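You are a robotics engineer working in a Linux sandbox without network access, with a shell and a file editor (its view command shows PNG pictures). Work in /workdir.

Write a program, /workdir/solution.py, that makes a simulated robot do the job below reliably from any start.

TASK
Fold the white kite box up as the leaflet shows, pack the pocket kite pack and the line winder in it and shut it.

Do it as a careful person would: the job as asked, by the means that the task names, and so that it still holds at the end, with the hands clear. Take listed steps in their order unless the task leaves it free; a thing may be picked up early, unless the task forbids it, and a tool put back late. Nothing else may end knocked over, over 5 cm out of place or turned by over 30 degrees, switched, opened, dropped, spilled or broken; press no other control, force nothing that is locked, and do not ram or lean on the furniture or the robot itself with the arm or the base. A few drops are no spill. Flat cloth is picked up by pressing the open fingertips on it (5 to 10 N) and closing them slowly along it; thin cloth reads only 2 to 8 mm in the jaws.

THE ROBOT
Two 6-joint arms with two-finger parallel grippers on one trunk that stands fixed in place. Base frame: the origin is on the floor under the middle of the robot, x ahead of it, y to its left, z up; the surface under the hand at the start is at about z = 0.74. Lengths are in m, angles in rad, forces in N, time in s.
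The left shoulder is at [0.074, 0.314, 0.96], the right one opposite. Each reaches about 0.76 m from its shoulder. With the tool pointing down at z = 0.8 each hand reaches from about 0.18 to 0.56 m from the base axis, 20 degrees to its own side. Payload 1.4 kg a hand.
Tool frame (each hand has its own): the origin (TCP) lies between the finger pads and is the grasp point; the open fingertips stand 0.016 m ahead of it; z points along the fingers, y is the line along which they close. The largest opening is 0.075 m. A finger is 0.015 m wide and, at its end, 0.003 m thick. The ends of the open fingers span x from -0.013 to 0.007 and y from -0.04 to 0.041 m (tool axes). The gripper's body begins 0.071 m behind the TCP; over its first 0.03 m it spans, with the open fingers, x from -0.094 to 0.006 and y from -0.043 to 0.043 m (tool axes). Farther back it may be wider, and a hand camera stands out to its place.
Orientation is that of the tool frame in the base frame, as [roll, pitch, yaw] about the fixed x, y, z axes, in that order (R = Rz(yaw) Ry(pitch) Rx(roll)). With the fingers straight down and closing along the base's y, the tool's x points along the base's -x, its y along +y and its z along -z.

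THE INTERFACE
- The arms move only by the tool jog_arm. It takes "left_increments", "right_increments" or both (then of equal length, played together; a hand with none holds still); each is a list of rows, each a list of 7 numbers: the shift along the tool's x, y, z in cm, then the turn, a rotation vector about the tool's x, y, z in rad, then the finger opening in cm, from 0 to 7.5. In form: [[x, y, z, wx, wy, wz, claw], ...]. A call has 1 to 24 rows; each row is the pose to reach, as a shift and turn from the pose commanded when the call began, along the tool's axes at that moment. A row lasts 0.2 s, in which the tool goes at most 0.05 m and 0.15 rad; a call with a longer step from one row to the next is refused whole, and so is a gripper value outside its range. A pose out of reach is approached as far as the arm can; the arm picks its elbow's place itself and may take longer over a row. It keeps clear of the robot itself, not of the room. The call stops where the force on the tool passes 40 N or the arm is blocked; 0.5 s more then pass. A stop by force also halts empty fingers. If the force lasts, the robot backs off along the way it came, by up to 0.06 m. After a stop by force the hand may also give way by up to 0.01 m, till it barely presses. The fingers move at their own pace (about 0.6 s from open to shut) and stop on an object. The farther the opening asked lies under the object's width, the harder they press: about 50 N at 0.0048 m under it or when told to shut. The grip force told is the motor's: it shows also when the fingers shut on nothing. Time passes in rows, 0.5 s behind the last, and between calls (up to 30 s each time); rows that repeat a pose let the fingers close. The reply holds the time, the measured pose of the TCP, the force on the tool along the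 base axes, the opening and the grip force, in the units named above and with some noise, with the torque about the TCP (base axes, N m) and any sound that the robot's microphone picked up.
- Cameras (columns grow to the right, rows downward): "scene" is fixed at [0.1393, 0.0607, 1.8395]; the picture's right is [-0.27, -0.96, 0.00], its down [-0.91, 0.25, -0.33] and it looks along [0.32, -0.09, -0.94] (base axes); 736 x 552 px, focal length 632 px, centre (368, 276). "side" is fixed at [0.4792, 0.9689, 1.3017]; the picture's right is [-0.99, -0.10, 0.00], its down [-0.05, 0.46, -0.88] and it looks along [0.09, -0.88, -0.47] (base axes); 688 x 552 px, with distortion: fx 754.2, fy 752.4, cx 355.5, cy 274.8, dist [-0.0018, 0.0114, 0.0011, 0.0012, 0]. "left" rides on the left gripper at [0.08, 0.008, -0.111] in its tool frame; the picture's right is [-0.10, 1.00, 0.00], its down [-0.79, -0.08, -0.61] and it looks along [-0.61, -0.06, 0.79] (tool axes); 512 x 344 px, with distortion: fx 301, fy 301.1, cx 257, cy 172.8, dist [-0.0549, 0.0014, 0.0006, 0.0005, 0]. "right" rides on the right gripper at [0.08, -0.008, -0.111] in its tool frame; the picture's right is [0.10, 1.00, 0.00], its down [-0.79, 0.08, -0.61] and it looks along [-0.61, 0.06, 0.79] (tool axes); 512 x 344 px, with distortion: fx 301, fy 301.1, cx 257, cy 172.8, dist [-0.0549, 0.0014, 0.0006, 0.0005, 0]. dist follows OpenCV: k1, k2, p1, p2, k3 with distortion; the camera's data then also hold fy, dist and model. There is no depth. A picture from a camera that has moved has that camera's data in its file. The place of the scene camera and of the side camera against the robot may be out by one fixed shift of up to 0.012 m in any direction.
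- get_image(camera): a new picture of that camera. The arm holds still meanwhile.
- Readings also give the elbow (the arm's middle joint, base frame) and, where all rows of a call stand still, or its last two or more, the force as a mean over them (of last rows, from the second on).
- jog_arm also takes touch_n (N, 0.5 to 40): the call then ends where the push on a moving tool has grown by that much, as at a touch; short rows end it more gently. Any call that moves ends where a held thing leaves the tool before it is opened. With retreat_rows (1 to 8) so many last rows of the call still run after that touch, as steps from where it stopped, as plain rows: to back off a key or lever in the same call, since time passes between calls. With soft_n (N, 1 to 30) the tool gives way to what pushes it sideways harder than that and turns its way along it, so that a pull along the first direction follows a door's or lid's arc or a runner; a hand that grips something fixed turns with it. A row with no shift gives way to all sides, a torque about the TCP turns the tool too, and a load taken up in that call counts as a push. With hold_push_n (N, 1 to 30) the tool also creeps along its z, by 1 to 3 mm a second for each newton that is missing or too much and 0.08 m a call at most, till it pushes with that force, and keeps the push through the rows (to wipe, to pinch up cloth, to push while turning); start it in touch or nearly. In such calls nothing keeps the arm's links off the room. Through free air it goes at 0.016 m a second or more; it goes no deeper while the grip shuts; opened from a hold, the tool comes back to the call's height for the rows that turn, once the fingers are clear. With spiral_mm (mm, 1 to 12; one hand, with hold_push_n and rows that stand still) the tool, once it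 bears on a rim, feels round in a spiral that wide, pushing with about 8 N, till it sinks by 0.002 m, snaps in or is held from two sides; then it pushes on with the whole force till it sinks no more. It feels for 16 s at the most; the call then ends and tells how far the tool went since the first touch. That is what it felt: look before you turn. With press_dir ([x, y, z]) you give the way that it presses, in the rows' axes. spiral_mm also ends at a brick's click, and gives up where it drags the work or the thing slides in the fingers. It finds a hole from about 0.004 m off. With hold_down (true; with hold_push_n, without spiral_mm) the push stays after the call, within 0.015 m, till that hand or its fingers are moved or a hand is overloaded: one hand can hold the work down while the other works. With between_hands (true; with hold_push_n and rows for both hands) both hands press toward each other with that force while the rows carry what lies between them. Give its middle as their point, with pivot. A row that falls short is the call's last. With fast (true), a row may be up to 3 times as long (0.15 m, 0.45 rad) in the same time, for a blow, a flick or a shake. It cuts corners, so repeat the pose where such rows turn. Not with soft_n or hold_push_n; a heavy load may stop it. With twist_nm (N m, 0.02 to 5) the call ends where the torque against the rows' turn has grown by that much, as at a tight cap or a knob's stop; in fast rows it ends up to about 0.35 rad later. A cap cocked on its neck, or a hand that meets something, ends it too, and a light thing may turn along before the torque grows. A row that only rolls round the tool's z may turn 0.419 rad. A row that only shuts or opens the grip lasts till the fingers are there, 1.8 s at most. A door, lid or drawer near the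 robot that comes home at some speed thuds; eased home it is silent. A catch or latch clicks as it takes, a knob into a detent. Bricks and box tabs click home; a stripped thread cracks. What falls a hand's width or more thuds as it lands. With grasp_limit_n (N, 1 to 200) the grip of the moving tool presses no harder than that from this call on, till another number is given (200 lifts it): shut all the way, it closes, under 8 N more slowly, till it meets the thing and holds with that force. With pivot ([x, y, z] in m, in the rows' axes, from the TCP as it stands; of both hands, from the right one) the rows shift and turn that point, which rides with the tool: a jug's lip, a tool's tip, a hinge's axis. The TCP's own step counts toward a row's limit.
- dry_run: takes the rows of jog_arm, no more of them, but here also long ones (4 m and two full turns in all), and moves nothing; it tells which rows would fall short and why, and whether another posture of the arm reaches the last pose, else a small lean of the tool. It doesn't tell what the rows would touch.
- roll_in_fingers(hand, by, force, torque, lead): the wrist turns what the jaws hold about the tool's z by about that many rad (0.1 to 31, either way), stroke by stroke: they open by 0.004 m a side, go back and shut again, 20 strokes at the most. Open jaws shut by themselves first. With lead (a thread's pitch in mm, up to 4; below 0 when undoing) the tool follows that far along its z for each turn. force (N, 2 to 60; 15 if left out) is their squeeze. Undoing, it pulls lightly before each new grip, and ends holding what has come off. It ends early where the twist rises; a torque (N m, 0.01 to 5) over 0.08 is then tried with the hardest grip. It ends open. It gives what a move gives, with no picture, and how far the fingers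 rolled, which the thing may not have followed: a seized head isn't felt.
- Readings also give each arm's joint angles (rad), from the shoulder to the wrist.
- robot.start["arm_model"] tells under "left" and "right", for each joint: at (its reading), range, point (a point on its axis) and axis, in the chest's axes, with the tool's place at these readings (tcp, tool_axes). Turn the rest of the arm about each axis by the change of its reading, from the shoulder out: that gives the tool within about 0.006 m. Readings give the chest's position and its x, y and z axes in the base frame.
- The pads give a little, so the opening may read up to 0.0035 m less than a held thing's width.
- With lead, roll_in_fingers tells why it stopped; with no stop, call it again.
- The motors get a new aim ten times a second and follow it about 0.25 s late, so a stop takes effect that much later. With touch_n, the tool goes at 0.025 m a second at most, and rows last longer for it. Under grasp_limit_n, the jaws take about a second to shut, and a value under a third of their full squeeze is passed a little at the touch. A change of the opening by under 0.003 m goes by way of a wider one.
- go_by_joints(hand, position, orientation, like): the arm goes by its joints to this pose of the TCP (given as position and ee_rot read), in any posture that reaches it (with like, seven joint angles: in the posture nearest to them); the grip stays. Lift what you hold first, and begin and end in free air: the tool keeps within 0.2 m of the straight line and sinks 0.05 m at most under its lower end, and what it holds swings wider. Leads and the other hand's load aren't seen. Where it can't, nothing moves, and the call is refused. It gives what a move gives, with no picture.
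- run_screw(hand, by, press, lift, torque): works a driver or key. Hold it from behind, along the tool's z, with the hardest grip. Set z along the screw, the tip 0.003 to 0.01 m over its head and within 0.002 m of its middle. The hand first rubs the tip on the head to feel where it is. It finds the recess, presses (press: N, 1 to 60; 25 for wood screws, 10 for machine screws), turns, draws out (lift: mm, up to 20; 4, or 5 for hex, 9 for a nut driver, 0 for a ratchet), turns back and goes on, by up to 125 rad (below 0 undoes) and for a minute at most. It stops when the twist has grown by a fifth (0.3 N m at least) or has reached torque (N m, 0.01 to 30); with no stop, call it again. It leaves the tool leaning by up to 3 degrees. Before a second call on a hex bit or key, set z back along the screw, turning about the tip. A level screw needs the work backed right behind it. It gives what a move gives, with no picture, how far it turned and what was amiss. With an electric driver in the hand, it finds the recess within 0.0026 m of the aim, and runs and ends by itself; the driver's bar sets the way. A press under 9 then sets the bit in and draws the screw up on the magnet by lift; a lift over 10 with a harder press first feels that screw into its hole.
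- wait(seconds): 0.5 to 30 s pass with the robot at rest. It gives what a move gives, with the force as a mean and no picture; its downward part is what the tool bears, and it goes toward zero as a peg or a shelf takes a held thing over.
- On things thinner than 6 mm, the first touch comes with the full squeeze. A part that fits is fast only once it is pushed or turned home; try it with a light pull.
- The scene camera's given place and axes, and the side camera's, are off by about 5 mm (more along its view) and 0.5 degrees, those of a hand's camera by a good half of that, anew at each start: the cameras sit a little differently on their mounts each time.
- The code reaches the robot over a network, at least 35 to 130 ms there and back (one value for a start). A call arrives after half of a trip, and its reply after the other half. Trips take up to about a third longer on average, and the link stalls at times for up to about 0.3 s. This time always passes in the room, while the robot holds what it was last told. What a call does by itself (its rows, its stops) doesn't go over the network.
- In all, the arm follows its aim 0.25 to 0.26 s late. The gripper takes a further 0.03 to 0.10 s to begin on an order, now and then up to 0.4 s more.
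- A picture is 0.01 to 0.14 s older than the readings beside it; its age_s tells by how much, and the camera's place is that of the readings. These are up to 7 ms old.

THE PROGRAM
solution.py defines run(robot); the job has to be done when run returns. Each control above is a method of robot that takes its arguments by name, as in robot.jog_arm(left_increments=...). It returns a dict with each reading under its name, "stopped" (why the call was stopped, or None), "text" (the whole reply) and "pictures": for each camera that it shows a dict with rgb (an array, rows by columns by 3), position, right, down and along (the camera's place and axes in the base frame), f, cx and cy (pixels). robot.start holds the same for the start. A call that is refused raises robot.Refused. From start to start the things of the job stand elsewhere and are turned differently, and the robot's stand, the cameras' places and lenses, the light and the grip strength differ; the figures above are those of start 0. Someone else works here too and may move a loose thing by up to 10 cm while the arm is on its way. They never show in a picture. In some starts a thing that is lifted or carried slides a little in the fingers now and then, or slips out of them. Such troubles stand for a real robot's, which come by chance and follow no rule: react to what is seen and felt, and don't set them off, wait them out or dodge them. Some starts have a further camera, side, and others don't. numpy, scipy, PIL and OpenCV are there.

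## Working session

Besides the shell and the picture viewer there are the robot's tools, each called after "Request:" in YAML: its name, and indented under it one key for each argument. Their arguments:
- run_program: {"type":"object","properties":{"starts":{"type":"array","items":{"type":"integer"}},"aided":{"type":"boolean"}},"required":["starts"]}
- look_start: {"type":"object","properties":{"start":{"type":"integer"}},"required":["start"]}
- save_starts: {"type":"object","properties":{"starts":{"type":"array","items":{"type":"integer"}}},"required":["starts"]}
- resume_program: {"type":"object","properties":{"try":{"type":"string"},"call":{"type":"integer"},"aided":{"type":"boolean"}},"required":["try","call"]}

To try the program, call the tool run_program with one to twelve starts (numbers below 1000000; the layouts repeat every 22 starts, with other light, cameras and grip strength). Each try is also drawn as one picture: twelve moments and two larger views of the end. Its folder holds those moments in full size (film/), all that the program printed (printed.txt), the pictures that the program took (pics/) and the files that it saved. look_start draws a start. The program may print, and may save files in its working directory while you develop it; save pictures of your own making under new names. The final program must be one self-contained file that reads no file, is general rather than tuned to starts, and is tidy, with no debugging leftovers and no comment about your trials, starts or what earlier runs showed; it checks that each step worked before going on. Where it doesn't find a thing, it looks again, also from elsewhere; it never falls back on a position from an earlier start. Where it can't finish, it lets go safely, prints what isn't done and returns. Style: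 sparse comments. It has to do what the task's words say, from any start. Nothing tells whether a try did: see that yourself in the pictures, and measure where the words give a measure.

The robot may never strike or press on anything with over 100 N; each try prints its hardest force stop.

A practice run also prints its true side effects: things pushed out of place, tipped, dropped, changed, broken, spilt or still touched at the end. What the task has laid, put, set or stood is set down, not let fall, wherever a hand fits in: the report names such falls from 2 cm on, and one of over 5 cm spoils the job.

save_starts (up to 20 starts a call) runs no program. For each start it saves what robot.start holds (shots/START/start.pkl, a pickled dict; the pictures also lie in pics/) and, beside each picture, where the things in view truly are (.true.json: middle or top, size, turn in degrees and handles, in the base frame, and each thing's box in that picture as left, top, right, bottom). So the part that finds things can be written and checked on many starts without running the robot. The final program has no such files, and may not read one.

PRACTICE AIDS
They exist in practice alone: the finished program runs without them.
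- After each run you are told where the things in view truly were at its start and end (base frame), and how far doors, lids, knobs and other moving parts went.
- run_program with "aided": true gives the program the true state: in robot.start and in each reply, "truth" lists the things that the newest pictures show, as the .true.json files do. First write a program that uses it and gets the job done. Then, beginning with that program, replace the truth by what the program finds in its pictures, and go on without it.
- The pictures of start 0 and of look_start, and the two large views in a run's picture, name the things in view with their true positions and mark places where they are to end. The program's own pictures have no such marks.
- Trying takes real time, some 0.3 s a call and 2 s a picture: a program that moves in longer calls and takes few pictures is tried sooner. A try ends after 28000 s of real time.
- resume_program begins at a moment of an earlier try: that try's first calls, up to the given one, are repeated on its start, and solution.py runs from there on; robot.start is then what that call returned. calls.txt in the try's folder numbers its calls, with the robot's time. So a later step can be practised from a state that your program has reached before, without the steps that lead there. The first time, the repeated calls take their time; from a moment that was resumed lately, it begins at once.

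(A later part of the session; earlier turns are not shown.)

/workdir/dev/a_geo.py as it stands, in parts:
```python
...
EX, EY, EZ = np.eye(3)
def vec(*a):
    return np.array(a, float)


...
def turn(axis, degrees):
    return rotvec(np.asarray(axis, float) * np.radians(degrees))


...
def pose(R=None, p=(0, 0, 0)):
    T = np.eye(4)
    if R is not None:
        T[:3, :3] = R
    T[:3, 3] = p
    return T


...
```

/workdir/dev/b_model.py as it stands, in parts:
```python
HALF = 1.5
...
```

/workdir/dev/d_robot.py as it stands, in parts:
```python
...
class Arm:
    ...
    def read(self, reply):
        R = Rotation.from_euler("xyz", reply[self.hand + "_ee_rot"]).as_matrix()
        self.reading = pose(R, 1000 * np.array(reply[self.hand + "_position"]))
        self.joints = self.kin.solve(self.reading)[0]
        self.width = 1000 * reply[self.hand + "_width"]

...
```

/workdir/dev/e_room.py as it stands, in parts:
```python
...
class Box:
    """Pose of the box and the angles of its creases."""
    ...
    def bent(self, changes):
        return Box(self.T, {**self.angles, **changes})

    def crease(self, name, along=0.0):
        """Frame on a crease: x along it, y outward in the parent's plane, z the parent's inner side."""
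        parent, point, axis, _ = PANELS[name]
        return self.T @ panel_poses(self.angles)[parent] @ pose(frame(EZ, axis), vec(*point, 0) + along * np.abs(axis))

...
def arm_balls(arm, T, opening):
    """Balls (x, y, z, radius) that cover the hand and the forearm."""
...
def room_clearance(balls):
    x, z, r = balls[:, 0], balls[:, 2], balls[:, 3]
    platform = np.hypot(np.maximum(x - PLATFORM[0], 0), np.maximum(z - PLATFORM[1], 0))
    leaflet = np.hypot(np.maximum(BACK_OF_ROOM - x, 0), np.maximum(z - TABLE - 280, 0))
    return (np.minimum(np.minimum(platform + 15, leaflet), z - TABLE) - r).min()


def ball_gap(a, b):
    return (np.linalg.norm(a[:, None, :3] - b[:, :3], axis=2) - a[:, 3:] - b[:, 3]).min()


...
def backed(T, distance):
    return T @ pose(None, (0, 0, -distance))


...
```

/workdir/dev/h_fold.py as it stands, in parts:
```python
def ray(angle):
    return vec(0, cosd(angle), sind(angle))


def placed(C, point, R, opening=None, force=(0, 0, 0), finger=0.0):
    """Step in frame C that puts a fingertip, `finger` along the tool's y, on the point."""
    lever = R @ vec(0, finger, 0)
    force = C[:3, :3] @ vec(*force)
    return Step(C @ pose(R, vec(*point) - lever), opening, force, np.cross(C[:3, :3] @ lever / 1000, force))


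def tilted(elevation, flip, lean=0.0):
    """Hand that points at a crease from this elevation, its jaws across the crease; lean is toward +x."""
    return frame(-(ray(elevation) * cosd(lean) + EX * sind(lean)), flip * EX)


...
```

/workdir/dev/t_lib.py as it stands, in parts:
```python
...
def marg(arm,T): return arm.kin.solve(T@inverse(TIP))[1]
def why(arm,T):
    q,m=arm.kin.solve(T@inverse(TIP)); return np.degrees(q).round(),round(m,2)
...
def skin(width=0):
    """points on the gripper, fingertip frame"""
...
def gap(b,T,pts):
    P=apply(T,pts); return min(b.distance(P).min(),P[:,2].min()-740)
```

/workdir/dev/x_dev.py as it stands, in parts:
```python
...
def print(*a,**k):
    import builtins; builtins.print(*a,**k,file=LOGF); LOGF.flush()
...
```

```bash
cd /workdir && cat dev/h_fold.py
```

```text
def ray(angle):
    return vec(0, cosd(angle), sind(angle))


def placed(C, point, R, opening=None, force=(0, 0, 0), finger=0.0):
    """Step in frame C that puts a fingertip, `finger` along the tool's y, on the point."""
    lever = R @ vec(0, finger, 0)
    force = C[:3, :3] @ vec(*force)
    return Step(C @ pose(R, vec(*point) - lever), opening, force, np.cross(C[:3, :3] @ lever / 1000, force))


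def tilted(elevation, flip, lean=0.0):
    """Hand that points at a crease from this elevation, its jaws across the crease; lean is toward +x."""
    return frame(-(ray(elevation) * cosd(lean) + EX * sind(lean)), flip * EX)


def leaning(azimuth, elevation, flip=1):
    """Hand whose wrist lies toward this azimuth from its fingertips; with flip 1 the camera is on top."""
    out = vec(cosd(azimuth), sind(azimuth), 0)
    return frame(-out * cosd(elevation) - EZ * sind(elevation), flip * (EZ * cosd(elevation) - out * sind(elevation)))


class Folder(Pilot):
    """The strokes that raise and fold panels."""

    def ease(self, arm, steps):
        """Least distance of a stroke from the joints' limits and from the robot's own body."""
        margin = min(arm.margin(step.T) for step in steps)
        if margin < 0:
            return margin
        balls = np.vstack([arm_balls(arm, step.T, 0)[12:] for step in steps])
        return min(margin, (room_clearance(balls) + 3) / 60)

    def pick(self, make, *choices, enough=0.3):
        """The first choice that is easy to reach, else the easiest; make gives its arm and steps."""
        ease, _, choice = max((min(self.ease(*make(*c)), enough), -i, c) for i, c in enumerate(product(*choices)))
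        if ease < 0:
            raise Trouble("a stroke is out of reach")
        return choice

    def best_flip(self, arm, make):
        return self.pick(lambda flip: (arm, make(flip)), (1, -1))[0]

    def scoop(self, arm, C, length, top=48.0, flips=(1, -1), lean=0.0, inset=9.0, press=17.0):
        """Raises a flat panel: one fingertip presses behind the crease while the other takes the panel's edge,
        rocks it up a little and comes back for a deeper hold."""
        wide = min(75.0, length + inset + 7)

        def step(flip, angle, span, opening, back, height=0.0, inner=press, outer=0.0):
            R = tilted(90 + angle, flip, lean)
            made = placed(C, (0, -back, HALF + height + 7.5 * abs(R[2, 0])), R, opening, (0, 0, -inner), flip * span / 2)
            made.wrench += placed(C, (0, 0, 0), R, 0, (0, 0, -outer), -flip * span / 2).wrench
            return made

        flip, = self.pick(lambda flip: (arm, [step(flip, a, 60, 0, inset) for a in (0, top)]), flips)
        self.travel(arm, step(flip, -2.5, wide, wide, inset, 40).T, wide)
        self.move({arm: [step(flip, -2.5, wide, wide, inset, 9, 0)]})
        self.move({arm: [step(flip, -3, wide, wide, inset, 0, 0), step(flip, -3, wide, wide, inset, outer=3)]}, 28)
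        for angle, back in ((22, inset), (top, 6), (top, 5)):
            if back < inset:
                self.move({arm: [step(flip, -3, wide, wide, back, outer=2)]})
            self.move({arm: [step(flip, -3, length + back - 1, 0, back, outer=2)]}, 25, rest=5, grasp_limit_n=14)
            span = arm.width
            held = span > length - 14
            if held:
                self.move({arm: [step(flip, a, span - a / 12, 0, back - a / 16) for a in np.linspace(0, angle, 4)[1:]]})
                held = arm.width > min(span, length) - 10
            if held and angle == top:
                self.note(self.robot.wait(seconds=3))
            self.move({arm: [step(flip, angle, wide, wide, 5, inner=0.6 * press)]}, 60)
            if held and angle == top:
                break
        self.move({arm: [step(flip, top, wide, wide, 5, 15, 0), step(flip, top, wide, wide, 0, 65, 0)]})
        return held

    def pinch_fold(self, arm, C, start, end, lean=0.0, radius=34.0):
        """Pinches a raised panel and turns it about its crease."""
        def step(flip, angle, opening, radius=radius, push=0.0):
            return placed(C, radius * ray(angle), tilted(angle, flip, lean), opening, -push * ray(angle))

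        first, free = max(start, 42), 0.68 * (end - 17)
        flip = self.best_flip(arm, lambda flip: [step(flip, a, 0) for a in np.linspace(first, end, 5)])
        self.travel(arm, step(flip, first, 55, radius + 50).T, 55)
        self.move({arm: [step(flip, first, 55)]}, 70)
        self.move({arm: [step(flip, first, 0)]}, rest=5, grasp_limit_n=35)
        if arm.width > 0.5:
            self.move({arm: [step(flip, a, 0, push=2) for a in np.linspace(first, end, 12)]}, 80)
            self.note(self.robot.wait(seconds=5))
            self.move({arm: [step(flip, a, 0) for a in np.linspace(end, free, 6)]}, 80)
        else:
            free = first
        self.move({arm: [step(flip, free, 40)]}, rest=2)
        self.move({arm: [step(flip, free, 40, radius + 55)]})

    def hold(self, arm, T, press=14.0):
        self.travel(arm, raised(T, 45), 0)
        self.move({arm: [Step(raised(T, 7))]})
        self.move({arm: [Step(T), Step(T, 0, -press * EZ)]}, 28)

    def unhold(self, arm, height=70.0):
        T = arm.aim.T
        self.move({arm: [Step(T), Step(raised(T, height))]})

    def push_back_wall(self, arm, along, end, seconds):
        """One hand holds the base while the other gets under the lid and pushes the wall over; it ends alone."""
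        C, mate = self.box.crease("back"), self.other(arm)

        def step(flip, radius, angle, elevation, push=0.0, down=0.0):
            return placed(C, radius * ray(angle) + 4 * ray(angle - 90) + along * np.interp(radius, (60, 190), (1, -0.3)) * EX,
                          tilted(elevation, flip), 0,
                          push * ray(angle + 90) - down * EZ)

        def steps(flip):
            under = ((225, 8, 40), (190, 7, 40), (190, 25, 40, 0.5), (175, 45, 40, 1), (140, 58, 40, 1), (90, 58, 38, 1.5))
            return ([step(flip, *row) for row in under] + [step(flip, 54, a, max(38, a - 45), 2.5) for a in (58, 75, 90, 105, 118)],
                    [step(flip, 52, a, 72 + (a - 120) / 4, 2.5, 3 + (a - 120) / 4) for a in np.linspace(120, end, 4)])

        flip = self.best_flip(arm, lambda flip: sum(steps(flip), []))
        first, second = steps(flip)
        self.travel(arm, first[0].T, 0)
        self.move({arm: first + second[:1]}, 70)
        T = mate.aim.T
        self.move({mate: [Step(T), Step(raised(T, 20)), Step(backed(raised(T, 20), 70))]})
        self.move({mate: [Step(pose(None, 80 * C[:3, 1] * -1) @ mate.aim.T)]})
        self.move({arm: second}, 40)
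        self.probe("pushed")
        self.note(self.robot.wait(seconds=seconds))
        self.move({arm: [step(flip, 56, a, a / 2 + 5) for a in np.linspace(end, 95, 5)] + [step(flip, 60, 70, 45), step(flip, 130, 55, 45)]}, 60)

    def slide(self, goal):
        """Takes the box by its raised front wall and slides it."""
        start, angle = self.box.T, self.box.angle("front")
        grip = inverse(start) @ self.box.crease("front")

        def step(T, along, flip, lean, opening=0, radius=33.0):
            return placed(T @ grip, along * EX + radius * ray(angle), tilted(angle, flip, lean), opening)

        def track(share, arm, *hold):
            return arm, [step(blend(start, goal, s), *hold) for s in np.linspace(0, share, 7)]

        share, arm, *hold = self.pick(track, (1, 0.7, 0.45), self.arms.values(), (35, -35), (1, -1), (0, 20, -20), enough=0.15)
        end = blend(start, goal, share)
        self.park(self.other(arm))
        self.travel(arm, step(start, *hold, radius=90).T, 45)
        self.move({arm: [step(start, *hold, 45)]}, 70)
        self.move({arm: [step(start, *hold)]}, rest=5, grasp_limit_n=35)
        self.move({arm: track(share, arm, *hold)[1]}, 70, rest=2)
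        self.box.T = end
        self.move({arm: [step(end, *hold, 30)]}, rest=3)
        self.move({arm: [step(end, *hold, 30, 95)]})
        return share == 1

    def fold_ear(self, arm, wall, side, end=152.0):
        """Pushes an ear round with the shut fingers, low down, so that the wall stays as it is."""
        toward, roll, swing = (1, 0, (-10, 0, 18)) if wall == "front" else (-1, -60, (15, -3, -38))
        hinge = vec(90 * side, -(56.5 + 15 * cosd(self.box.angle(wall))) * toward, 16)

        def step(angle, radius=36.0, gap=0.0, push=0.0):
            along, ahead = (vec(side * cosd(a), toward * sind(a), 0) for a in (angle, angle + 90))
            R = leaning(90 - side * (90 - np.interp(angle, (0, 60, 150), swing)), 50) @ turn(EZ, roll * side)
            gap += HALF + np.abs(ahead @ R) @ vec(7.5, 3, 0)
            return placed(self.box.T, hinge + radius * along - gap * ahead, R, 0, push * ahead)

        first = self.box.angle((wall + " ear", side))
        self.travel(arm, backed(step(first, 42, 12).T, 60), 0)
        self.move({arm: [step(first, 42, 10)] + [step(a, push=1) for a in np.linspace(first + 10, end, 10)]}, 60)
        self.probe("ear")
        self.note(self.robot.wait(seconds=4))
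        self.move({arm: [step(a) for a in np.linspace(end, 75, 6)] + [Step(backed(step(70).T, 60))]}, 80)

    def hold_base(self, arm, side):
        """Presses the base down near the side wall on this side."""
        self.hold(arm, placed(self.box.crease(("outer", side), -8), (0, -56, HALF + 3), tilted(74, side, 24 * side)).T)

    def stand_wall(self, arm, wall, side, end=92.0):
        """Pinches an ear that is folded in and draws its wall upright by it."""
        C, first = self.box.crease(wall), self.box.angle(wall)
        along, lean = (90 * side, 35) if wall == "back" else (-90 * side, -24)

        def step(angle, opening=0):
            point = along * EX + 18 * ray(angle) + 40 * ray(angle + 90)
            out = ray(angle + lean)
            return placed(C, point, frame(-out, ray(angle + lean + (90 if wall == "back" else -90))), opening)

        self.travel(arm, backed(step(first).T, 65), 28)
        self.move({arm: [step(first, 28)]}, 70)
        self.move({arm: [step(first)]}, rest=5, grasp_limit_n=35)
        self.move({arm: [step(a) for a in np.linspace(first, end, 4)[1:]]}, 30, rest=2)

    def let_go(self, arm, opening=28, distance=70):
        T = arm.aim.T
        self.move({arm: [Step(T, opening)]}, rest=3)
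        self.move({arm: [Step(backed(T, distance))]})

    def roll_side(self, arm, side):
        """Sweeps a side wall up; one finger rolls its inner wall over the ears while the other backs it."""
        C, mate = self.box.crease(("outer", side), -6), self.other(arm)

        def step(point, elevation, opening=0.0, lean=29.0, force=(0, 0, 0)):
            return placed(C, point, tilted(elevation, side, lean * side), opening, force, side * opening / 2)

        def face(outer, top, inner, radius):
            slope = outer + top + inner
            return 59 * ray(outer) + 6.8 * ray(outer + top) + radius * ray(slope) + 3 * ray(slope - 90), ray(slope + 90)

        def push(shape, force, *hand):
            point, normal = face(*shape)
            return step(point, *hand, force=force * normal)

        def span(shape, backing):
            point, gap = face(*shape)[0], vec(0, *backing) - face(*shape)[0]
            return step(point, heading(gap[1:]) + 90, np.linalg.norm(gap))

        self.travel(arm, step((0, 150, 22), 40, 0, 0).T, 0)
        self.move({arm: [step((0, y, z), 40, 0, 0) for y, z in ((135, 6), (130, 2), (111, 2))]}, 40)
        self.move({arm: [push((10, 5, 20, 42), 1, 40, 0, 0), push((25, 8, 22, 34), 1, 42, 0, 5)]}, 60)
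        self.move({arm: [Step(arm.aim.T, 64)]}, rest=4)
        self.move({arm: [push((48, 12, 24, 26), 1.5, 44, 64, 12), push((68, 18, 24, 18), 2, 46, 64, 20),
                         push((86, 30, 24, 13), 2.5, 50, 64), push((90, 58, 22, 13), 3, 53, 64)]}, 50)
        if self.box.angle(("outer", -side)) < 30:
            self.unhold(mate)
            self.stand_wall(mate, "back", -side, 87.5)
        self.move({arm: [push((90, top, 22, 12), 4, 55, 60) for top in (75, 90, 105)]}, 20, rest=3)
        self.move({arm: [push((90, 98, 35, 24), 2.5, 56, 52)]}, 30)
        for shape, backing in (((90, 96, 50, 34), (4, 22)), ((90, 94, 62, 39), (2, 20))):
            self.move({arm: [span(shape, backing)]}, 30)
        clicks = self.clicks
        high, low = (step((0, -3.4, z), 90).T for z in (22, 9))
        for gap in (11, 10.3, 11.7, 10.7):
            self.move({arm: [Step(high, arm.width + 3)]}, 30)
            self.move({arm: [Step(high, 0)]}, rest=5, grasp_limit_n=45)
            self.move({arm: [Step(high, 0, -4 * EZ), Step(high, gap, -4 * EZ), Step(low, gap)]}, 20, rest=2)
            if self.clicks >= clicks + 2:
                break
        latched = self.clicks >= clicks + 2
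        self.move({arm: [Step(low, 26 if latched else 52)]}, rest=3)
        self.move({arm: [Step(raised(low, 80))]})
        return latched

    def drag_plan(self, goal):
        """Two points of the blank on which the hands can slide it as far toward the goal as possible."""
        spots = [(u, v) for u in (-190, -125, 125, 190) for v in (-30, 30)]
        spots += [(u, v) for u in (-60, 60) for v in (-88, 0, 88, 145, 200)] + [(0, 250)]
        now = self.box.T
        whole = abs(wrap(heading(goal[:3, 0]) - heading(now[:3, 0])))
        for share in min(1, 48 / max(whole, 1)) * vec(1, 0.7, 0.45, 0.25):
            stages = [blend(now, goal, s) for s in np.linspace(0, share, 5)]
            for T in stages[1:]:
                T[0, 3] -= max(0, Box(T).corners()[:, 0].max() - BACK_OF_ROOM + 12)
            choices = {}
            for arm in self.arms.values():
                choices[arm] = []
                for spot in spots:
                    track = [self.pointing(arm, apply(T, (*spot, 3))) for T in stages]
                    if min(T[0, 3] for T in track) > 325 and min(arm.margin(T) for T in track[::2]) > 0.2:
                        choices[arm].append((track, spot))
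            best = None
            for a, p in choices[self.arms["left"]]:
                for b, q in choices[self.arms["right"]]:
                    apart = min(A[1, 3] - B[1, 3] for A, B in zip(a, b))
                    score = min(np.hypot(p[0] - q[0], p[1] - q[1]), 300) + 0.3 * apart
                    if apart > 140 and (best is None or score > best[0]):
                        best = (score, dict(zip(self.arms.values(), (a, b))))
            if best:
                return best[1]
        raise Trouble("the hands find no hold to slide the blank")

    def pointing(self, arm, point):
        """Hand over a point of the table, leaning back toward its shoulder where the point is far."""
        out = vec(point[0] - arm.kin.points[0][0], point[1] - arm.kin.points[0][1], 0)
        lean = np.interp(np.linalg.norm(out), (420, 640), (0, 40))
        return pose(frame(unit(out) * sind(lean) - EZ * cosd(lean), -EX), point)

    def drag(self, goal, press=7.0):
        tracks = self.drag_plan(goal)
        if any(ball_gap(arm_balls(arm, raised(track[0], 40), 0), arm_balls(self.other(arm), self.other(arm).aim.T, 0)) < 60
               for arm, track in tracks.items()):
            self.park()
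        for arm, track in tracks.items():
            self.travel(arm, raised(track[0], 40), 0)
        self.move({arm: [Step(raised(track[0], 8))] for arm, track in tracks.items()})
        self.move({arm: [Step(track[0]), Step(track[0], 0, -press * EZ)] for arm, track in tracks.items()}, 28)
        self.move({arm: [Step(B, 0, press * (0.5 * unit(B[:3, 3] - A[:3, 3] + 0.01 * EX) - EZ)) for A, B in zip(track, track[1:])]
                   for arm, track in tracks.items()}, 55)
        self.move({arm: [Step(track[-1], 0, -0.5 * press * EZ), Step(raised(track[-1], 50))] for arm, track in tracks.items()})
```

```bash
cd /workdir && cat dev/i_pack.py dev/x_dev.py dev/mk.sh dev/log.sh
```

```text
PACK, WINDER = "pocket kite pack", "line winder"
SIZES = {PACK: vec(130, 46, 19), WINDER: vec(116, 44, 17)}


class Packer(Folder):
    """Packs the things, folds the lid's flaps and shuts the box."""

    def grip(self, arm, T, opening=35, distance=70, force=45):
        self.travel(arm, backed(T, distance), opening)
        self.move({arm: [Step(T, opening)]}, 70)
        self.move({arm: [Step(T, 0)]}, rest=5, grasp_limit_n=force)

    def take(self, arm, name):
        """Picks a thing up across its width; returns its pose in the hand."""
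        T, height = self.things.pop(name), SIZES[name][2]

        def hand(flip):
            return pose(frame(-EZ, flip * T[:3, 0]), (*T[:2, 3], TABLE + height - 12))

        grasp = hand(self.best_flip(arm, lambda flip: [Step(hand(flip))]))
        self.travel(arm, raised(grasp, 60), 72)
        self.move({arm: [Step(raised(grasp, 15)), Step(grasp)]}, 50)
        self.move({arm: [Step(grasp, 0)]}, rest=6, grasp_limit_n=30)
        self.move({arm: [Step(raised(grasp, 20)), Step(raised(grasp, 120))]})
        return grasp

    def put(self, arm, name, v, lean):
        _, width, height = SIZES[name]

        def hand(v, rise, lean):
            rise += height - 9 + width / 2 * abs(sind(lean))
            return placed(self.box.T, (0, v, rise), tilted(90 + lean, -arm.side)).T

        way = [hand(v / 4, 85, max(lean, 8)), hand(v / 2, 42, (lean + max(lean, 4)) / 2), hand(v, 20, lean)]
        spot = hand(v, 0, lean)
        self.travel(arm, way[0])
        self.move({arm: [Step(T) for T in way[1:]]}, 60)
        self.move({arm: [Step(spot), Step(spot, None, -2 * EZ)]}, 25)
        self.probe("down")
        self.move({arm: [Step(spot, arm.width + 9)]}, rest=4)
        self.move({arm: [Step(T) for T in way[::-1]]}, 70)

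    def hold_lid(self, arm):
        side = -arm.side
        self.grip(arm, placed(self.box.crease(("wing", side), 172), (0, -20, 0), tilted(0, side, -30 * side)).T, distance=95)

    def hold_tuck(self, arm):
        side, angle = -arm.side, self.box.angle("tuck")
        self.grip(arm, placed(self.box.crease("tuck", 52 * side), 24 * ray(angle), tilted(angle, -side, 62 * side)).T)

    def push_flap(self, arm, name, along, end, swing, lean, flip):
        """Pushes a flap of the lid round with the shut fingers."""
        C, first = self.box.crease(name, along), self.box.angle(name)

        def step(angle, radius=33.0, gap=0.0, push=0.0):
            R, ahead = tilted(np.interp(angle, (0, 0.4 * end, end), swing), flip, lean), ray(angle + 90)
            gap += HALF + np.abs(ahead @ R) @ vec(7.5, 3, 0)
            return placed(C, radius * ray(angle) - gap * ahead, R, 0, push * ahead)

        self.travel(arm, backed(step(first, 33, 12).T, 45), 0)
        self.move({arm: [step(first, 33, 10)] + [step(a, push=1 + a / 120) for a in np.linspace(first + 10, end, 10)]}, 60)
        self.probe("flap")
        self.note(self.robot.wait(seconds=4))
        free = 0.68 * (end - 17) - 14
        self.move({arm: [step(a) for a in np.linspace(end, free, 6)] + [Step(backed(step(free - 5).T, 55))]}, 80)

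    def fold_tuck(self, arm, end=128.0):
        side = -arm.side
        self.push_flap(arm, "tuck", 46 * side, end, (-14, 10, 50), 60 * side, side)

    def fold_wing(self, arm, end=151.0):
        side = -arm.side
        self.push_flap(arm, ("wing", side), 160, end, (-7, 15, 50), -30 * side, side)

    def shut(self, arm):
        """One hand lowers the lid while the other keeps the tuck flap behind the front wall."""
        mate, side, C = self.other(arm), -arm.side, self.box.crease("lid")

        def lid(angle, gap=0.0, push=1.0):
            R, ahead = tilted(np.interp(angle, (0, 50), (-14, 0)), side, np.interp(angle, (10, 70), (60, 35)) * side), ray(angle + 90)
            gap += HALF + np.abs(ahead @ R) @ vec(7.5, 3, 0)
            return placed(C, 50 * side * EX + 92 * ray(angle) - gap * ahead, R, 0, push * ahead)

        def tuck(angle, fold, radius, gap=0.0, push=1.0):
            R, ahead = tilted(55, side, -35 * side), ray(angle + fold + 90)
            gap += HALF + np.abs(ahead @ R) @ vec(7.5, 3, 0)
            return placed(C, -30 * side * EX + 109.6 * ray(angle) + radius * ray(angle + fold) - gap * ahead, R, 0, push * ahead)

        first, fold = self.box.angle("lid"), self.box.angle("tuck")
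        self.travel(arm, backed(lid(first, 14).T, 60), 0)
        self.move({arm: [lid(first, 12, 0)] + [lid(a) for a in np.linspace(first + 5, 52, 7)]}, 45, rest=2)
        self.probe("lid")
        self.box.angles["lid"] = 52
        self.travel(mate, backed(tuck(52, fold, 36, 14).T, 50), 0)
        self.move({mate: [tuck(52, fold, 36, 12, 0)] + [tuck(52, f, 36) for f in np.linspace(fold, 112, 4)]}, 40, rest=2)
        self.probe("tuck")
        path = ((57, 112, 36), (62, 111, 35), (66, 109, 32), (70, 106, 28))
        self.move({arm: [lid(a) for a, _, _ in path], mate: [tuck(*row) for row in path]}, 25, rest=2)
        self.probe("in")
        self.move({mate: [Step(backed(mate.aim.T, 70))]})
        self.move({arm: [lid(80, push=2), lid(90, push=3), lid(91, push=8)]}, 25)
        self.probe("pressed")
        self.note(self.robot.wait(seconds=6))
        self.move({arm: [lid(90, push=0), Step(raised(lid(90).T, 70))]}, 40)

import pickle, os, sys
np.set_printoptions(precision=1,suppress=True,linewidth=160)
LOGF=open('log.txt','w')
def print(*a,**k):
    import builtins; builtins.print(*a,**k,file=LOGF); LOGF.flush()
NCALL=[0]
class Counting:
    def __init__(s,r): s.r=r; s.start=r.start; s.Refused=r.Refused
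    def __getattr__(s,n):
        def f(**k):
            NCALL[0]+=1; return getattr(s.r,n)(**k)
        return f
_note=Rig.note
def note(self,reply):
    ex=[l[:200] for l in reply['text'].split('\n') if l and not l.startswith(('left_','right_','time','chest','stops so','left joints','right joints'))]
    if ex: print('  NOTE',NCALL[0],ex)
    return _note(self,reply)
Rig.note=note
LONG={'front wall':'front','back wall':'back','lid':'lid','tuck flap':'tuck'}
for _s,_n in ((1,'right'),(-1,'left')):
    for _k,_v in {'front ear':'front ear','back ear':'back ear','lid wing':'wing','outer wall':'outer','wall top':'top','inner wall':'inner'}.items(): LONG[f'{_n} {_k}']=(_v,_s)
def short(n): return n if isinstance(n,str) else ''.join(w[0] for w in n[0].split())+'+-'[n[1]<0]
LAST={}
def fmt(box):
    ch=[k for k in NAMES if abs(box.angle(k)-LAST.get(k,0))>1.4]; LAST.update({k:box.angle(k) for k in ch})
    return f"{box.T[:2,3].round().astype(int).tolist()} {heading(box.T[:3,0]):.0f} "+' '.join(f'{short(k)}={box.angles[k]:.0f}' for k in ch)
def truth(self,cams=('scene',),tag=''):
    seen={}
    for c in cams:
        for x in self.robot.get_image(camera=c).get('truth') or []:
            n=x['name']
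            if n=='white kite box':
                self.box=Box(pose(turn(EZ,x['yaw']),(x['centre'][0]*1000,x['centre'][1]*1000,740)),self.box.angles if self.box else {})
                if x['tilt']>1: tag+=f" tilt {x['tilt']}"
            elif n[15:] in LONG:
                k=LONG[n[15:]]; self.box.angles[k]=x['now']; seen[k]=x
            elif n in('pocket kite pack','line winder'): self.things[n]=pose(turn(EZ,x['yaw']),1000*np.array(x['centre']))
    if 'back' not in seen:
        for k in ('lid',('wing',1),('wing',-1)):
            if k in seen and 'centre' in seen[k] and abs(self.box.angle('lid'))<3:
                p=apply(inverse(self.box.T),1000*np.array(seen[k]['centre'])); self.box.angles['back']=heading(p[1:]-(56.5,1.5)) if abs(self.box.angle(k))<4 else self.box.angle('back')
    print(NCALL[0],tag,fmt(self.box))
def probe(self,tag):
    truth(self,('scene','side'),tag)
    for a in self.arms.values():
        if a.aim.T[2,3]<900: show(a,self.box.T,'     ')
Pilot.probe=probe
def show(arm,B,tag=''):
    t=lambda T: (inverse(B)@T)[:3,3]
    print(tag,arm.hand[0],'tip',t(arm.pose),'aim',t(arm.aim.T),'F',B[:3,:3].T@arm.force,'w',round(arm.width,1))
CAL={11:{'left':[-1.66,-.88,-.51,-.1,-2.75,2.38],'right':[.06,.5,-2.6,1.7,1.87,-4.4]},17:{'left':[.1,-.75,-.54,-.84,.46,.24],'right':[.15,.2,-1.7,.9,1.9,.82]}}
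def setup(robot,cls,n=11,at=0,angles=None):
    robot=Counting(robot); NCALL[0]=at
    if 'arm_model' not in robot.start or 'left_position' not in robot.start:
        now=robot.wait(seconds=.5); robot.start={**pickle.load(open(f'/workdir/shots/{n}/start.pkl','rb')),**now}
    rig=cls(robot); L,R=rig.arms['left'],rig.arms['right']
    for a in (L,R):
        a.offsets=np.radians(CAL[n][a.hand]); a.shift[2]=-3.5*(a is L); a.adopt(); rig.swing(a,raised(a.pose,2)) if a.pose[2,3]>820 else rig.move({a:[Step(a.pose,0 if a.width<6 else a.width)]})
    if angles: rig.box=Box(np.eye(4),angles)
    truth(rig,('scene','side'))
    return rig,L,R
WATCH={'arms':[],'cams':(),'C':None}
_play=Rig.play
def play(self,rows,**o):
    r=_play(self,rows,**o)
    if WATCH['arms']:
        if WATCH['cams'] and any(a in rows for a in WATCH['arms']): truth(self,WATCH['cams'])
        for a in WATCH['arms']:
            if a in rows:
                B=WATCH['C'] if WATCH['C'] is not None else self.box.T
                P=inverse(B)@a.pose; A=inverse(B)@a.aim.T
                f=lambda T: [apply(T,(0,s*a.width/2,0)) for s in (1,-1)]
                print('   ',NCALL[0],a.hand[0],'w',round(a.width,1),'tips',*[t.round().astype(int).tolist() for t in f(P)],'err',(P[:3,3]-A[:3,3]).round().astype(int).tolist(),'F',(B[:3,:3].T@a.force).round().astype(int).tolist())
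    return r
Rig.play=play
#!/bin/bash
cd /workdir/dev; cat [a-w]_*.py > /dev/null; cat $(ls [a-s]_*.py) x_dev.py $1 > ../solution.py; python3 -m py_compile ../solution.py; date
#!/bin/bash
d=$(ls -d /workdir/runs/* | sort -t/ -k4 -n | tail -${2:-1}); for r in $d; do echo == $r; cut -c1-220 $r/log.txt | tail -${1:-40}; done
```

Request:
resume_program:
  try: "046_start11"
  call: 383
  aided: true

```text
start 11: the program crashed; ended at 699 s after 38 calls; force stops 0; side effects: gift box lid is still touched; gift box left dust is still touched; picture: runs/047_start11/film.png
truly, at the start (base frame, m): white kite box middle [0.427, 0.127, 0.741], turned -88.0 degrees; pocket kite pack middle [0.482, 0.465, 0.749], turned -140.0 degrees; white kite box inside top [0.431, 0.127, 0.743], turned -88.0 degrees; line winder middle [0.51, -0.203, 0.748], turned 90.0 degrees; white kite box left inner wall middle [0.419, 0.315, 0.741], turned to 0.0 degrees (shut 90.0, open 0.0); white kite box left wall top middle [0.421, 0.282, 0.741], turned to 0.0 degrees (shut 90.0, open 0.0); white kite box left front ear middle [0.338, 0.238, 0.741], turned to -0.0 degrees (shut 90.0, open 0.0); white kite box left outer wall middle [0.422, 0.25, 0.741], turned to -0.0 degrees (shut 90.0, open 0.0); white kite box right inner wall middle [0.435, -0.061, 0.741], turned to 0.0 degrees (shut 90.0, open 0.0)
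truly, at the end (base frame, m): white kite box middle [0.402, 0.012, 0.742], turned -90.0 degrees; pocket kite pack middle [0.43, 0.015, 0.753], turned 88.0 degrees; white kite box inside top [0.406, 0.012, 0.743], turned -90.0 degrees; line winder middle [0.378, 0.022, 0.752], turned -89.0 degrees; white kite box left lid wing middle [0.465, 0.116, 0.856], turned to 0.0 degrees (shut 90.0, open 0.0); white kite box lid middle [0.465, 0.012, 0.855], turned to -1.3 degrees (shut 90.0, open 0.0); white kite box left wall top middle [0.401, 0.102, 0.801], turned to 83.4 degrees (shut 90.0, open 0.0); white kite box left back ear middle [0.434, 0.102, 0.771], turned to 89.5 degrees (shut 90.0, open 0.0); white kite box tuck flap middle [0.472, 0.013, 0.936], turned to -0.6 degrees (shut 90.0, open 0.0); white kite box left inner wall middle [0.401, 0.098, 0.772], turned to 95.8 degrees (shut 90.0, open 0.0); white kite box left outer wall middle [0.401, 0.106, 0.771], turned to 89.5 degrees (shut 90.0, open 0.0); white kite box back wall middle [0.46, 0.012, 0.771], turned to 87.0 degrees (shut 90.0, open 0.0); white kite box left front ear middle [0.367, 0.102, 0.772], turned to 89.4 degrees (shut 90.0, open 0.0); white kite box front wall middle [0.342, 0.012, 0.771], turned to 84.6 degrees (shut 90.0, open 0.0); white kite box right lid wing middle [0.466, -0.091, 0.856], turned to -0.2 degrees (shut 90.0, open 0.0); white kite box right wall top middle [0.402, -0.078, 0.801], turned to 82.5 degrees (shut 90.0, open 0.0)
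truly, parts that move: white kite box left inner wall turns from 90 (shut) to 0 (open) degrees: 0 at the start, -0.9 to 110 on the way, 95.8 at the end; white kite box left wall top turns from 90 (shut) to 0 (open) degrees: 0 at the start, 0 to 98.8 on the way, 83.4 at the end; white kite box left front ear turns from 90 (shut) to 0 (open) degrees: -0 at the start, -0 to 90.7 on the way, 89.4 at the end; white kite box left outer wall turns from 90 (shut) to 0 (open) degrees: -0 at the start, -0.2 to 90.4 on the way, 89.5 at the end; white kite box right inner wall turns from 90 (shut) to 0 (open) degrees: 0 at the start, 0 to 97 on the way, 96.8 at the end; white kite box right front ear turns from 90 (shut) to 0 (open) degrees: 89.5 at the start, 89.5 to 89.5 on the way, 89.5 at the end; white kite box right outer wall turns from 90 (shut) to 0 (open) degrees: 89.5 at the start, 89.5 to 89.5 on the way, 89.5 at the end; white kite box left back ear turns from 90 (shut) to 0 (open) degrees: 88.4 at the start, 86.2 to 90.1 on the way, 89.5 at the end
Traceback (most recent call last):
  File "solution.py", line 1092, in run
    job.hold_lid(L); job.fold_tuck(R); job.probe('tuck'); job.box.angles.setdefault('tuck',75); job.fold_wing(R); job.probe('wing'); job.let_go(L,35,95); truth(job,('scene','side'))
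                     ~~~~~~~~~~~~~^^^
  File "solution.py", line 971, in fold_tuck
    self.push_flap(arm, "tuck", 46 * side, end, (-14, 10, 50), 60 * side, side)
    ~~~~~~~~~~~~~~^^^^^^^^^^^^^^^^^^^^^^^^^^^^^^^^^^^^^^^^^^^^^^^^^^^^^^^^^^^^^
  File "solution.py", line 962, in push_flap
    self.travel(arm, backed(step(first, 33, 12).T, 45), 0)
    ~~~~~~~~~~~^^^^^^^^^^^^^^^^^^^^^^^^^^^^^^^^^^^^^^^^^^^
  File "solution.py", line 599, in travel
    raise Trouble(f"a pose is out of the {arm.hand} hand's reach")
<run_path>.Trouble: a pose is out of the right hand's reach
```

```bash
cd /workdir && dev/log.sh 60
```

```text
== /workdir/runs/047_start11
387  [403, 11] -89 front=86 back=87 fe+=90 be+=90 o+=90 t+=82 i+=97 fe-=90 be-=90 o-=90 t-=83 i-=96
45.199999999999996
397 down [403, 11] -89 
      l tip [ 0.1 26.7 16.4] aim [ 0.  28.  16.3] F [ 0.1  0.2 -2.3] w 45.2
402  [403, 11] -89 
{'line winder': ([240.0, 99.0, 8.0], -167), 'pocket kite pack': ([-2.0, 26.0, 12.0], 179)}
37.3
412 down [403, 11] -89 
      r tip [ -0.4 -24.4   9.7] aim [  0.  -24.   10.3] F [-0.   0.4 -2.1] w 37.3
417  [403, 11] -89 
{'pocket kite pack': ([-2.0, 32.0, 12.0], -180), 'line winder': ([-10.0, -25.0, 11.0], 0)}
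```

View /workdir/runs/047_start11/film.png

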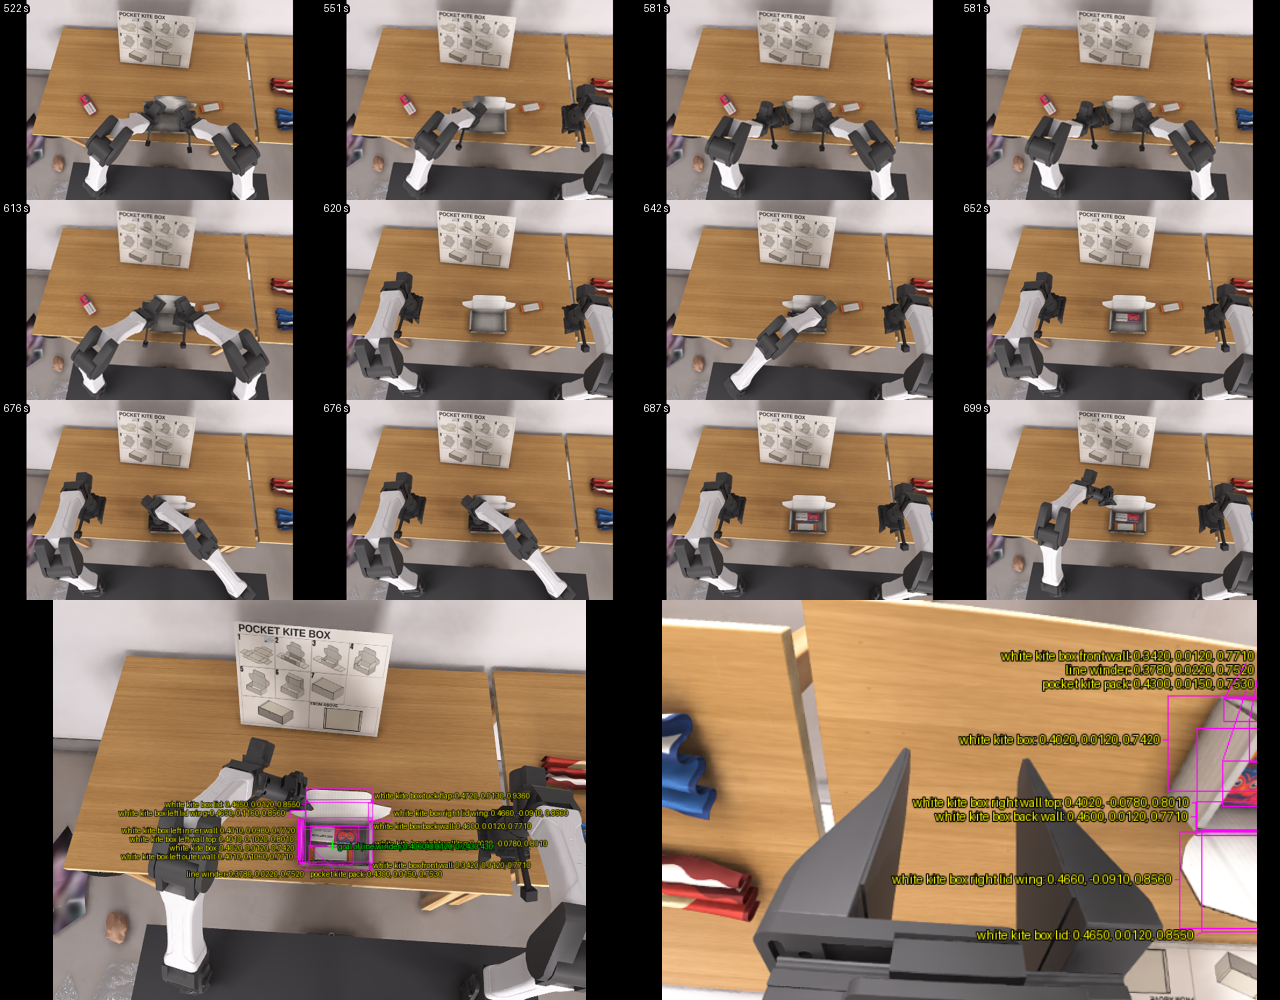

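```bash
cd /workdir && cat dev/t_lib.py dev/dry.py; cat runs/047_start11/calls.txt | tail -12
```

```text
import pickle,sys,glob
for f in sorted(glob.glob('/workdir/dev/[a-s]_*.py')): exec(open(f).read())
np.set_printoptions(precision=2,suppress=True,linewidth=170)
st=pickle.load(open('/workdir/shots/11/start.pkl','rb'))
class Fake: start=st
ARM={h:Arm(st,h) for h in HANDS}
L,R=ARM['left'],ARM['right']
def marg(arm,T): return arm.kin.solve(T@inverse(TIP))[1]
def why(arm,T):
    q,m=arm.kin.solve(T@inverse(TIP)); return np.degrees(q).round(),round(m,2)
def box(x,y,yaw,**k): return Box(pose(turn(EZ,yaw),(x,y,740)),k)
def skin(width=0):
    """points on the gripper, fingertip frame"""
    pts=[]
    prof=[(0,-7,8,3),(-35,-30,9,7.5),(-72,-58,9,24),(-91,-94,9,24)]
    for z in np.arange(0,-92,-7.):
        x0,x1,t=[np.interp(-z,[-p[0] for p in prof],[p[i] for p in prof]) for i in (1,2,3)]
        for x in np.linspace(x0,x1,4):
            for s in (1,-1): pts+=[(x,s*(width/2+t),z),(x,s*width/2,z)]
    pts+=[(x,y,z) for x in np.linspace(-94,7,6) for y in np.linspace(-45,45,5) for z in (-86,-115)]
    pts+=[(-44+34*cosd(a),34*sind(a),z) for a in range(0,360,45) for z in (-140,-170,-200,-230)]
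    pts+=[(88+x,y,-132+z) for x in (-22,22) for y in (-25,25) for z in (-22,22)]+[(x,0,-140) for x in (10,35,60)]
    return np.array(pts)
def gap(b,T,pts):
    P=apply(T,pts); return min(b.distance(P).min(),P[:,2].min()-740)
# usage: dry.py x y yaw   -- runs solution.py on a perfect arm, no physics
import sys,pickle,os,runpy,time,numpy as np
from scipy.spatial.transform import Rotation as Ro
os.makedirs('/tmp/dry',exist_ok=True); os.chdir('/tmp/dry')
x,y,yaw=map(float,sys.argv[1:4])
class Fake:
    Refused=RuntimeError
    def __init__(s):
        s.start=pickle.load(open('/workdir/shots/11/start.pkl','rb')); s.r={k:v for k,v in s.start.items() if k.startswith(('left_','right_'))}; s.r.update(text='',stopped=None); s.first=True; s.t=0
    def jog_arm(s,**k):
        for h in ('left','right'):
            rows=k.get(h+'_increments')
            if not rows: continue
            a=np.array([[0]*7]+rows); st=np.linalg.norm(np.diff(a[:,:3],axis=0),axis=1).max(); assert st<5,st
            R=Ro.from_euler('xyz',s.r[h+'_ee_rot']); l=rows[-1]
            s.r[h+'_position']=list(np.array(s.r[h+'_position'])+R.apply(l[:3])/100); s.r[h+'_ee_rot']=list((R*Ro.from_rotvec(l[3:6])).as_euler('xyz')); s.r[h+'_width']=max(l[6]/100,.0025)
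        return dict(s.r)
    def go_by_joints(s,hand,position,orientation):
        s.r[hand+'_position']=position; s.r[hand+'_ee_rot']=orientation; return dict(s.r)
    def wait(s,seconds): return dict(s.r)
    def get_image(s,camera):
        t=[dict(name='white kite box',yaw=yaw,centre=[x/1000,y/1000,.74],tilt=0)] if s.first else []
        s.first=False; return {'truth':t}
t=time.process_time()
try: runpy.run_path('/workdir/solution.py')['run'](Fake())
finally: print(''.join(l for l in open('log.txt') if not l.startswith('   '))[-1500:],'cpu',round(time.process_time()-t,1))
410 676.4 s jog_arm
411 676.5 s get_image
412 676.7 s get_image
413 678.4 s jog_arm
414 680.7 s jog_arm
415 686.2 s jog_arm
416 687.3 s jog_arm
417 687.4 s get_image
418 693.0 s jog_arm
419 694.0 s jog_arm
420 696.1 s jog_arm
421 699.0 s jog_arm
```

```bash
cd /workdir && cat > /tmp/s1.py <<'EOF'
exec(open('/workdir/dev/t_lib.py').read())
ER={'front':86,'back':87,**{(k,s):90 for k in ('front ear','back ear','outer','top','inner') for s in (1,-1)}}
def flap(b,name,along,end,swing,lean,flip):
    C=b.crease(name,along)
    def step(angle, radius=33.0, gap=0.0, push=0.0):
        R_, ahead = tilted(np.interp(angle, (0, 0.4 * end, end), swing), flip, lean), ray(angle + 90)
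        gap += HALF + np.abs(ahead @ R_) @ vec(7.5, 3, 0)
        return placed(C, radius * ray(angle) - gap * ahead, R_, 0, push * ahead)
    return [backed(step(0,33,12).T,45)]+[step(a).T for a in np.linspace(0,end,6)]
pts=skin(0)
for bx in (403,430):
  print('box x',bx)
  for lid in (0,20,35,50):
    b=Box(pose(turn(EZ,-90),(bx,0,740)),{**ER,'lid':lid})
    H=placed(b.crease(("wing", -1), 172), (0, -20, 0), tilted(0, -1, 30)).T
    print(' lid',lid,'holder',why(L,H))
    for lean,swing,flip in ((60,(-14,10,50),1),(45,(-14,10,50),1),(60,(-14,20,70),1),(30,(-14,20,70),1),(45,(-14,10,50),-1),(75,(-14,20,70),1)):
        Ts=flap(b,'tuck',46,128,swing,lean,flip)
        print('   ',lean,swing,flip,[round(marg(R,T),2) for T in Ts],[int(gap(b.bent({'tuck':a}),T,pts)) for T,a in zip(Ts[1:],np.linspace(0,128,6))],int(min(ball_gap(arm_balls(R,T,0),arm_balls(L,H,0)) for T in Ts)),int(min(room_clearance(arm_balls(R,T,0)) for T in Ts)))
EOF
python3 /tmp/s1.py | sed 's/np.float64//g'
```

```text
box x 403
 lid 0 holder (array([ 14.,  36.,  95.,  28.,  32., -63.]), (0.53))
    60 (-14, 10, 50) 1 [(0.05), (0.41), (0.53), (0.6), (0.68), (0.75), (0.59)] [0, 0, 0, 0, 0, 0] 116 108
    45 (-14, 10, 50) 1 [(-0.42), (-0.0), (0.48), (0.85), (0.98), (0.83), (0.62)] [0, 0, 0, 0, 0, 0] 115 108
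    60 (-14, 20, 70) 1 [(0.05), (0.41), (0.56), (0.65), (0.75), (0.56), (0.33)] [0, 0, 0, 0, 0, 0] 116 67
    30 (-14, 20, 70) 1 [(-0.71), (-0.46), (0.37), (0.88), (1.0), (0.69), (0.49)] [0, 0, 0, 0, 0, 0] 114 50
    45 (-14, 10, 50) -1 [(-0.03), (0.19), (0.17), (0.16), (0.17), (0.2), (0.25)] [0, 0, 0, 0, 0, 0] 115 112
    75 (-14, 20, 70) 1 [(0.22), (0.24), (0.31), (0.37), (0.43), (0.48), (0.24)] [-1, 0, 0, 0, 0, 0] 116 95
 lid 20 holder (array([ 16.,  24., 121.,  -4.,  38., -64.]), (0.63))
    60 (-14, 10, 50) 1 [(0.54), (0.58), (0.66), (0.74), (0.53), (0.38), (0.16)] [0, 0, 0, 0, 0, 0] 116 35
    45 (-14, 10, 50) 1 [(0.58), (0.8), (0.95), (0.85), (0.6), (0.41), (0.29)] [0, 0, 0, 0, 0, 0] 115 20
    60 (-14, 20, 70) 1 [(0.54), (0.58), (0.69), (0.61), (0.39), (0.12), (-0.4)] [0, 0, 0, 0, 0, 0] 116 24
    30 (-14, 20, 70) 1 [(0.37), (0.57), (1.01), (0.83), (0.54), (0.36), (-0.3)] [0, 0, 0, 0, 0, 0] 114 -6
    45 (-14, 10, 50) -1 [(0.26), (0.14), (0.14), (0.15), (0.19), (0.26), (0.25)] [0, 0, 0, 0, 0, 0] 115 63
    75 (-14, 20, 70) 1 [(0.26), (0.33), (0.4), (0.47), (0.43), (0.04), (-0.31)] [-1, 0, 0, 0, 0, 0] 116 57
 lid 35 holder (array([ 19.,  21., 137., -29.,  43., -66.]), (0.67))
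    60 (-14, 10, 50) 1 [(0.62), (0.7), (0.6), (0.41), (0.26), (-0.03), (-0.44)] [0, 0, 0, 0, 0, 0] 116 6
    45 (-14, 10, 50) 1 [(0.94), (0.96), (0.71), (0.49), (0.3), (0.12), (-0.4)] [0, 0, 0, 0, 0, 0] 115 -12
    60 (-14, 20, 70) 1 [(0.62), (0.7), (0.54), (0.31), (0.05), (-0.52), (-0.83)] [0, 0, 0, 0, 0, 0] 116 -2
    30 (-14, 20, 70) 1 [(0.84), (1.02), (0.78), (0.49), (0.3), (-0.35), (-0.83)] [0, 0, 0, 0, 0, 0] 114 -27
    45 (-14, 10, 50) -1 [(0.23), (0.12), (0.14), (0.18), (0.25), (0.06), (-0.34)] [0, 0, 0, 0, 0, 0] 115 32
    75 (-14, 20, 70) 1 [(0.3), (0.41), (0.48), (0.34), (-0.05), (-0.44), (-0.67)] [-1, 0, 0, 0, 0, 0] 116 29
 lid 50 holder (array([ 21.,  26., 148., -56.,  47., -71.]), (0.47))
    60 (-14, 10, 50) 1 [(0.48), (0.47), (0.29), (0.17), (-0.28), (-0.68), (-0.87)] [0, 0, 0, 0, 0, 0] 116 -17
    45 (-14, 10, 50) 1 [(0.59), (0.57), (0.36), (0.2), (-0.11), (-0.63), (-0.89)] [0, 0, 0, 0, 0, 0] 115 -27
    60 (-14, 20, 70) 1 [(0.48), (0.47), (0.24), (-0.06), (-0.67), (-0.96), (-1.06)] [0, 0, 0, 0, 0, 0] 116 -24
    30 (-14, 20, 70) 1 [(0.76), (0.73), (0.44), (0.25), (-0.41), (-0.9), (-1.1)] [0, 0, 0, 0, 0, -27] 114 -51
    45 (-14, 10, 50) -1 [(0.22), (0.13), (0.18), (0.22), (-0.17), (-0.57), (-0.8)] [0, 0, 0, 0, 0, 0] 115 7
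    75 (-14, 20, 70) 1 [(0.35), (0.42), (0.27), (-0.18), (-0.59), (-0.81), (-0.9)] [-1, 0, 0, 0, 0, 0] 116 5
box x 430
 lid 0 holder (array([ 13.,  42.,  86.,  33.,  32., -64.]), (0.52))
    60 (-14, 10, 50) 1 [(-0.33), (0.25), (0.52), (0.59), (0.66), (0.73), (0.7)] [0, 0, 0, 0, 0, 0] 116 82
    45 (-14, 10, 50) 1 [(-0.62), (-0.39), (0.37), (0.78), (0.96), (0.92), (0.72)] [0, 0, 0, 0, 0, 0] 115 82
    60 (-14, 20, 70) 1 [(-0.33), (0.25), (0.55), (0.64), (0.73), (0.67), (0.39)] [0, 0, 0, 0, 0, 0] 116 82
    30 (-14, 20, 70) 1 [(-0.92), (-0.65), (0.26), (0.83), (0.97), (0.78), (0.58)] [0, 0, 0, 0, 0, 0] 114 71
    45 (-14, 10, 50) -1 [(-0.31), (0.13), (0.19), (0.18), (0.19), (0.22), (0.27)] [0, 0, 0, 0, 0, 0] 115 85
    75 (-14, 20, 70) 1 [(0.22), (0.24), (0.3), (0.36), (0.41), (0.46), (0.32)] [-1, 0, 0, 0, 0, 0] 116 82
 lid 20 holder (array([ 15.,  28., 114.,   0.,  37., -65.]), (0.61))
    60 (-14, 10, 50) 1 [(0.53), (0.57), (0.65), (0.72), (0.63), (0.48), (0.24)] [0, 0, 0, 0, 0, 0] 116 61
    45 (-14, 10, 50) 1 [(0.52), (0.73), (0.94), (0.95), (0.69), (0.5), (0.34)] [0, 0, 0, 0, 0, 0] 115 43
    60 (-14, 20, 70) 1 [(0.53), (0.57), (0.67), (0.72), (0.49), (0.19), (-0.29)] [0, 0, 0, 0, 0, 0] 116 49
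    30 (-14, 20, 70) 1 [(0.29), (0.5), (0.97), (0.92), (0.61), (0.43), (-0.23)] [0, 0, 0, 0, 0, 0] 114 16
    45 (-14, 10, 50) -1 [(0.27), (0.16), (0.16), (0.18), (0.21), (0.27), (0.33)] [0, 0, 0, 0, 0, 0] 115 88
    75 (-14, 20, 70) 1 [(0.26), (0.32), (0.38), (0.45), (0.5), (0.13), (-0.21)] [-1, 0, 0, 0, 0, 0] 116 82
 lid 35 holder (array([ 17.,  25., 130., -25.,  42., -68.]), (0.69))
    60 (-14, 10, 50) 1 [(0.6), (0.68), (0.7), (0.51), (0.36), (0.06), (-0.33)] [0, 0, 0, 0, 0, 0] 116 31
    45 (-14, 10, 50) 1 [(0.92), (0.97), (0.8), (0.57), (0.38), (0.18), (-0.3)] [0, 0, 0, 0, 0, 0] 115 11
    60 (-14, 20, 70) 1 [(0.6), (0.68), (0.64), (0.41), (0.13), (-0.4), (-0.71)] [0, 0, 0, 0, 0, 0] 116 22
    30 (-14, 20, 70) 1 [(0.81), (0.99), (0.86), (0.56), (0.36), (-0.28), (-0.74)] [0, 0, 0, 0, 0, 0] 114 -8
    45 (-14, 10, 50) -1 [(0.25), (0.15), (0.17), (0.2), (0.27), (0.15), (-0.22)] [0, 0, 0, 0, 0, 0] 115 58
    75 (-14, 20, 70) 1 [(0.3), (0.39), (0.46), (0.44), (0.05), (-0.32), (-0.55)] [-1, 0, 0, 0, 0, 0] 116 55
 lid 50 holder (array([ 19.,  28., 142., -52.,  46., -72.]), (0.58))
    60 (-14, 10, 50) 1 [(0.58), (0.57), (0.39), (0.26), (-0.16), (-0.54), (-0.75)] [0, 0, 0, 0, 0, 0] 116 6
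    45 (-14, 10, 50) 1 [(0.67), (0.66), (0.45), (0.28), (-0.03), (-0.52), (-0.78)] [0, 0, 0, 0, 0, 0] 115 -13
    60 (-14, 20, 70) 1 [(0.58), (0.57), (0.34), (0.03), (-0.53), (-0.84), (-0.96)] [0, 0, 0, 0, 0, 0] 116 -17
    30 (-14, 20, 70) 1 [(0.83), (0.81), (0.51), (0.31), (-0.34), (-0.82), (-1.02)] [0, 0, 0, 0, 0, -27] 114 -50
    45 (-14, 10, 50) -1 [(0.25), (0.16), (0.2), (0.26), (-0.05), (-0.44), (-0.67)] [0, 0, 0, 0, 0, 0] 115 33
    75 (-14, 20, 70) 1 [(0.34), (0.47), (0.37), (-0.07), (-0.45), (-0.68), (-0.79)] [-1, 0, 0, 0, 0, 0] 116 4
```

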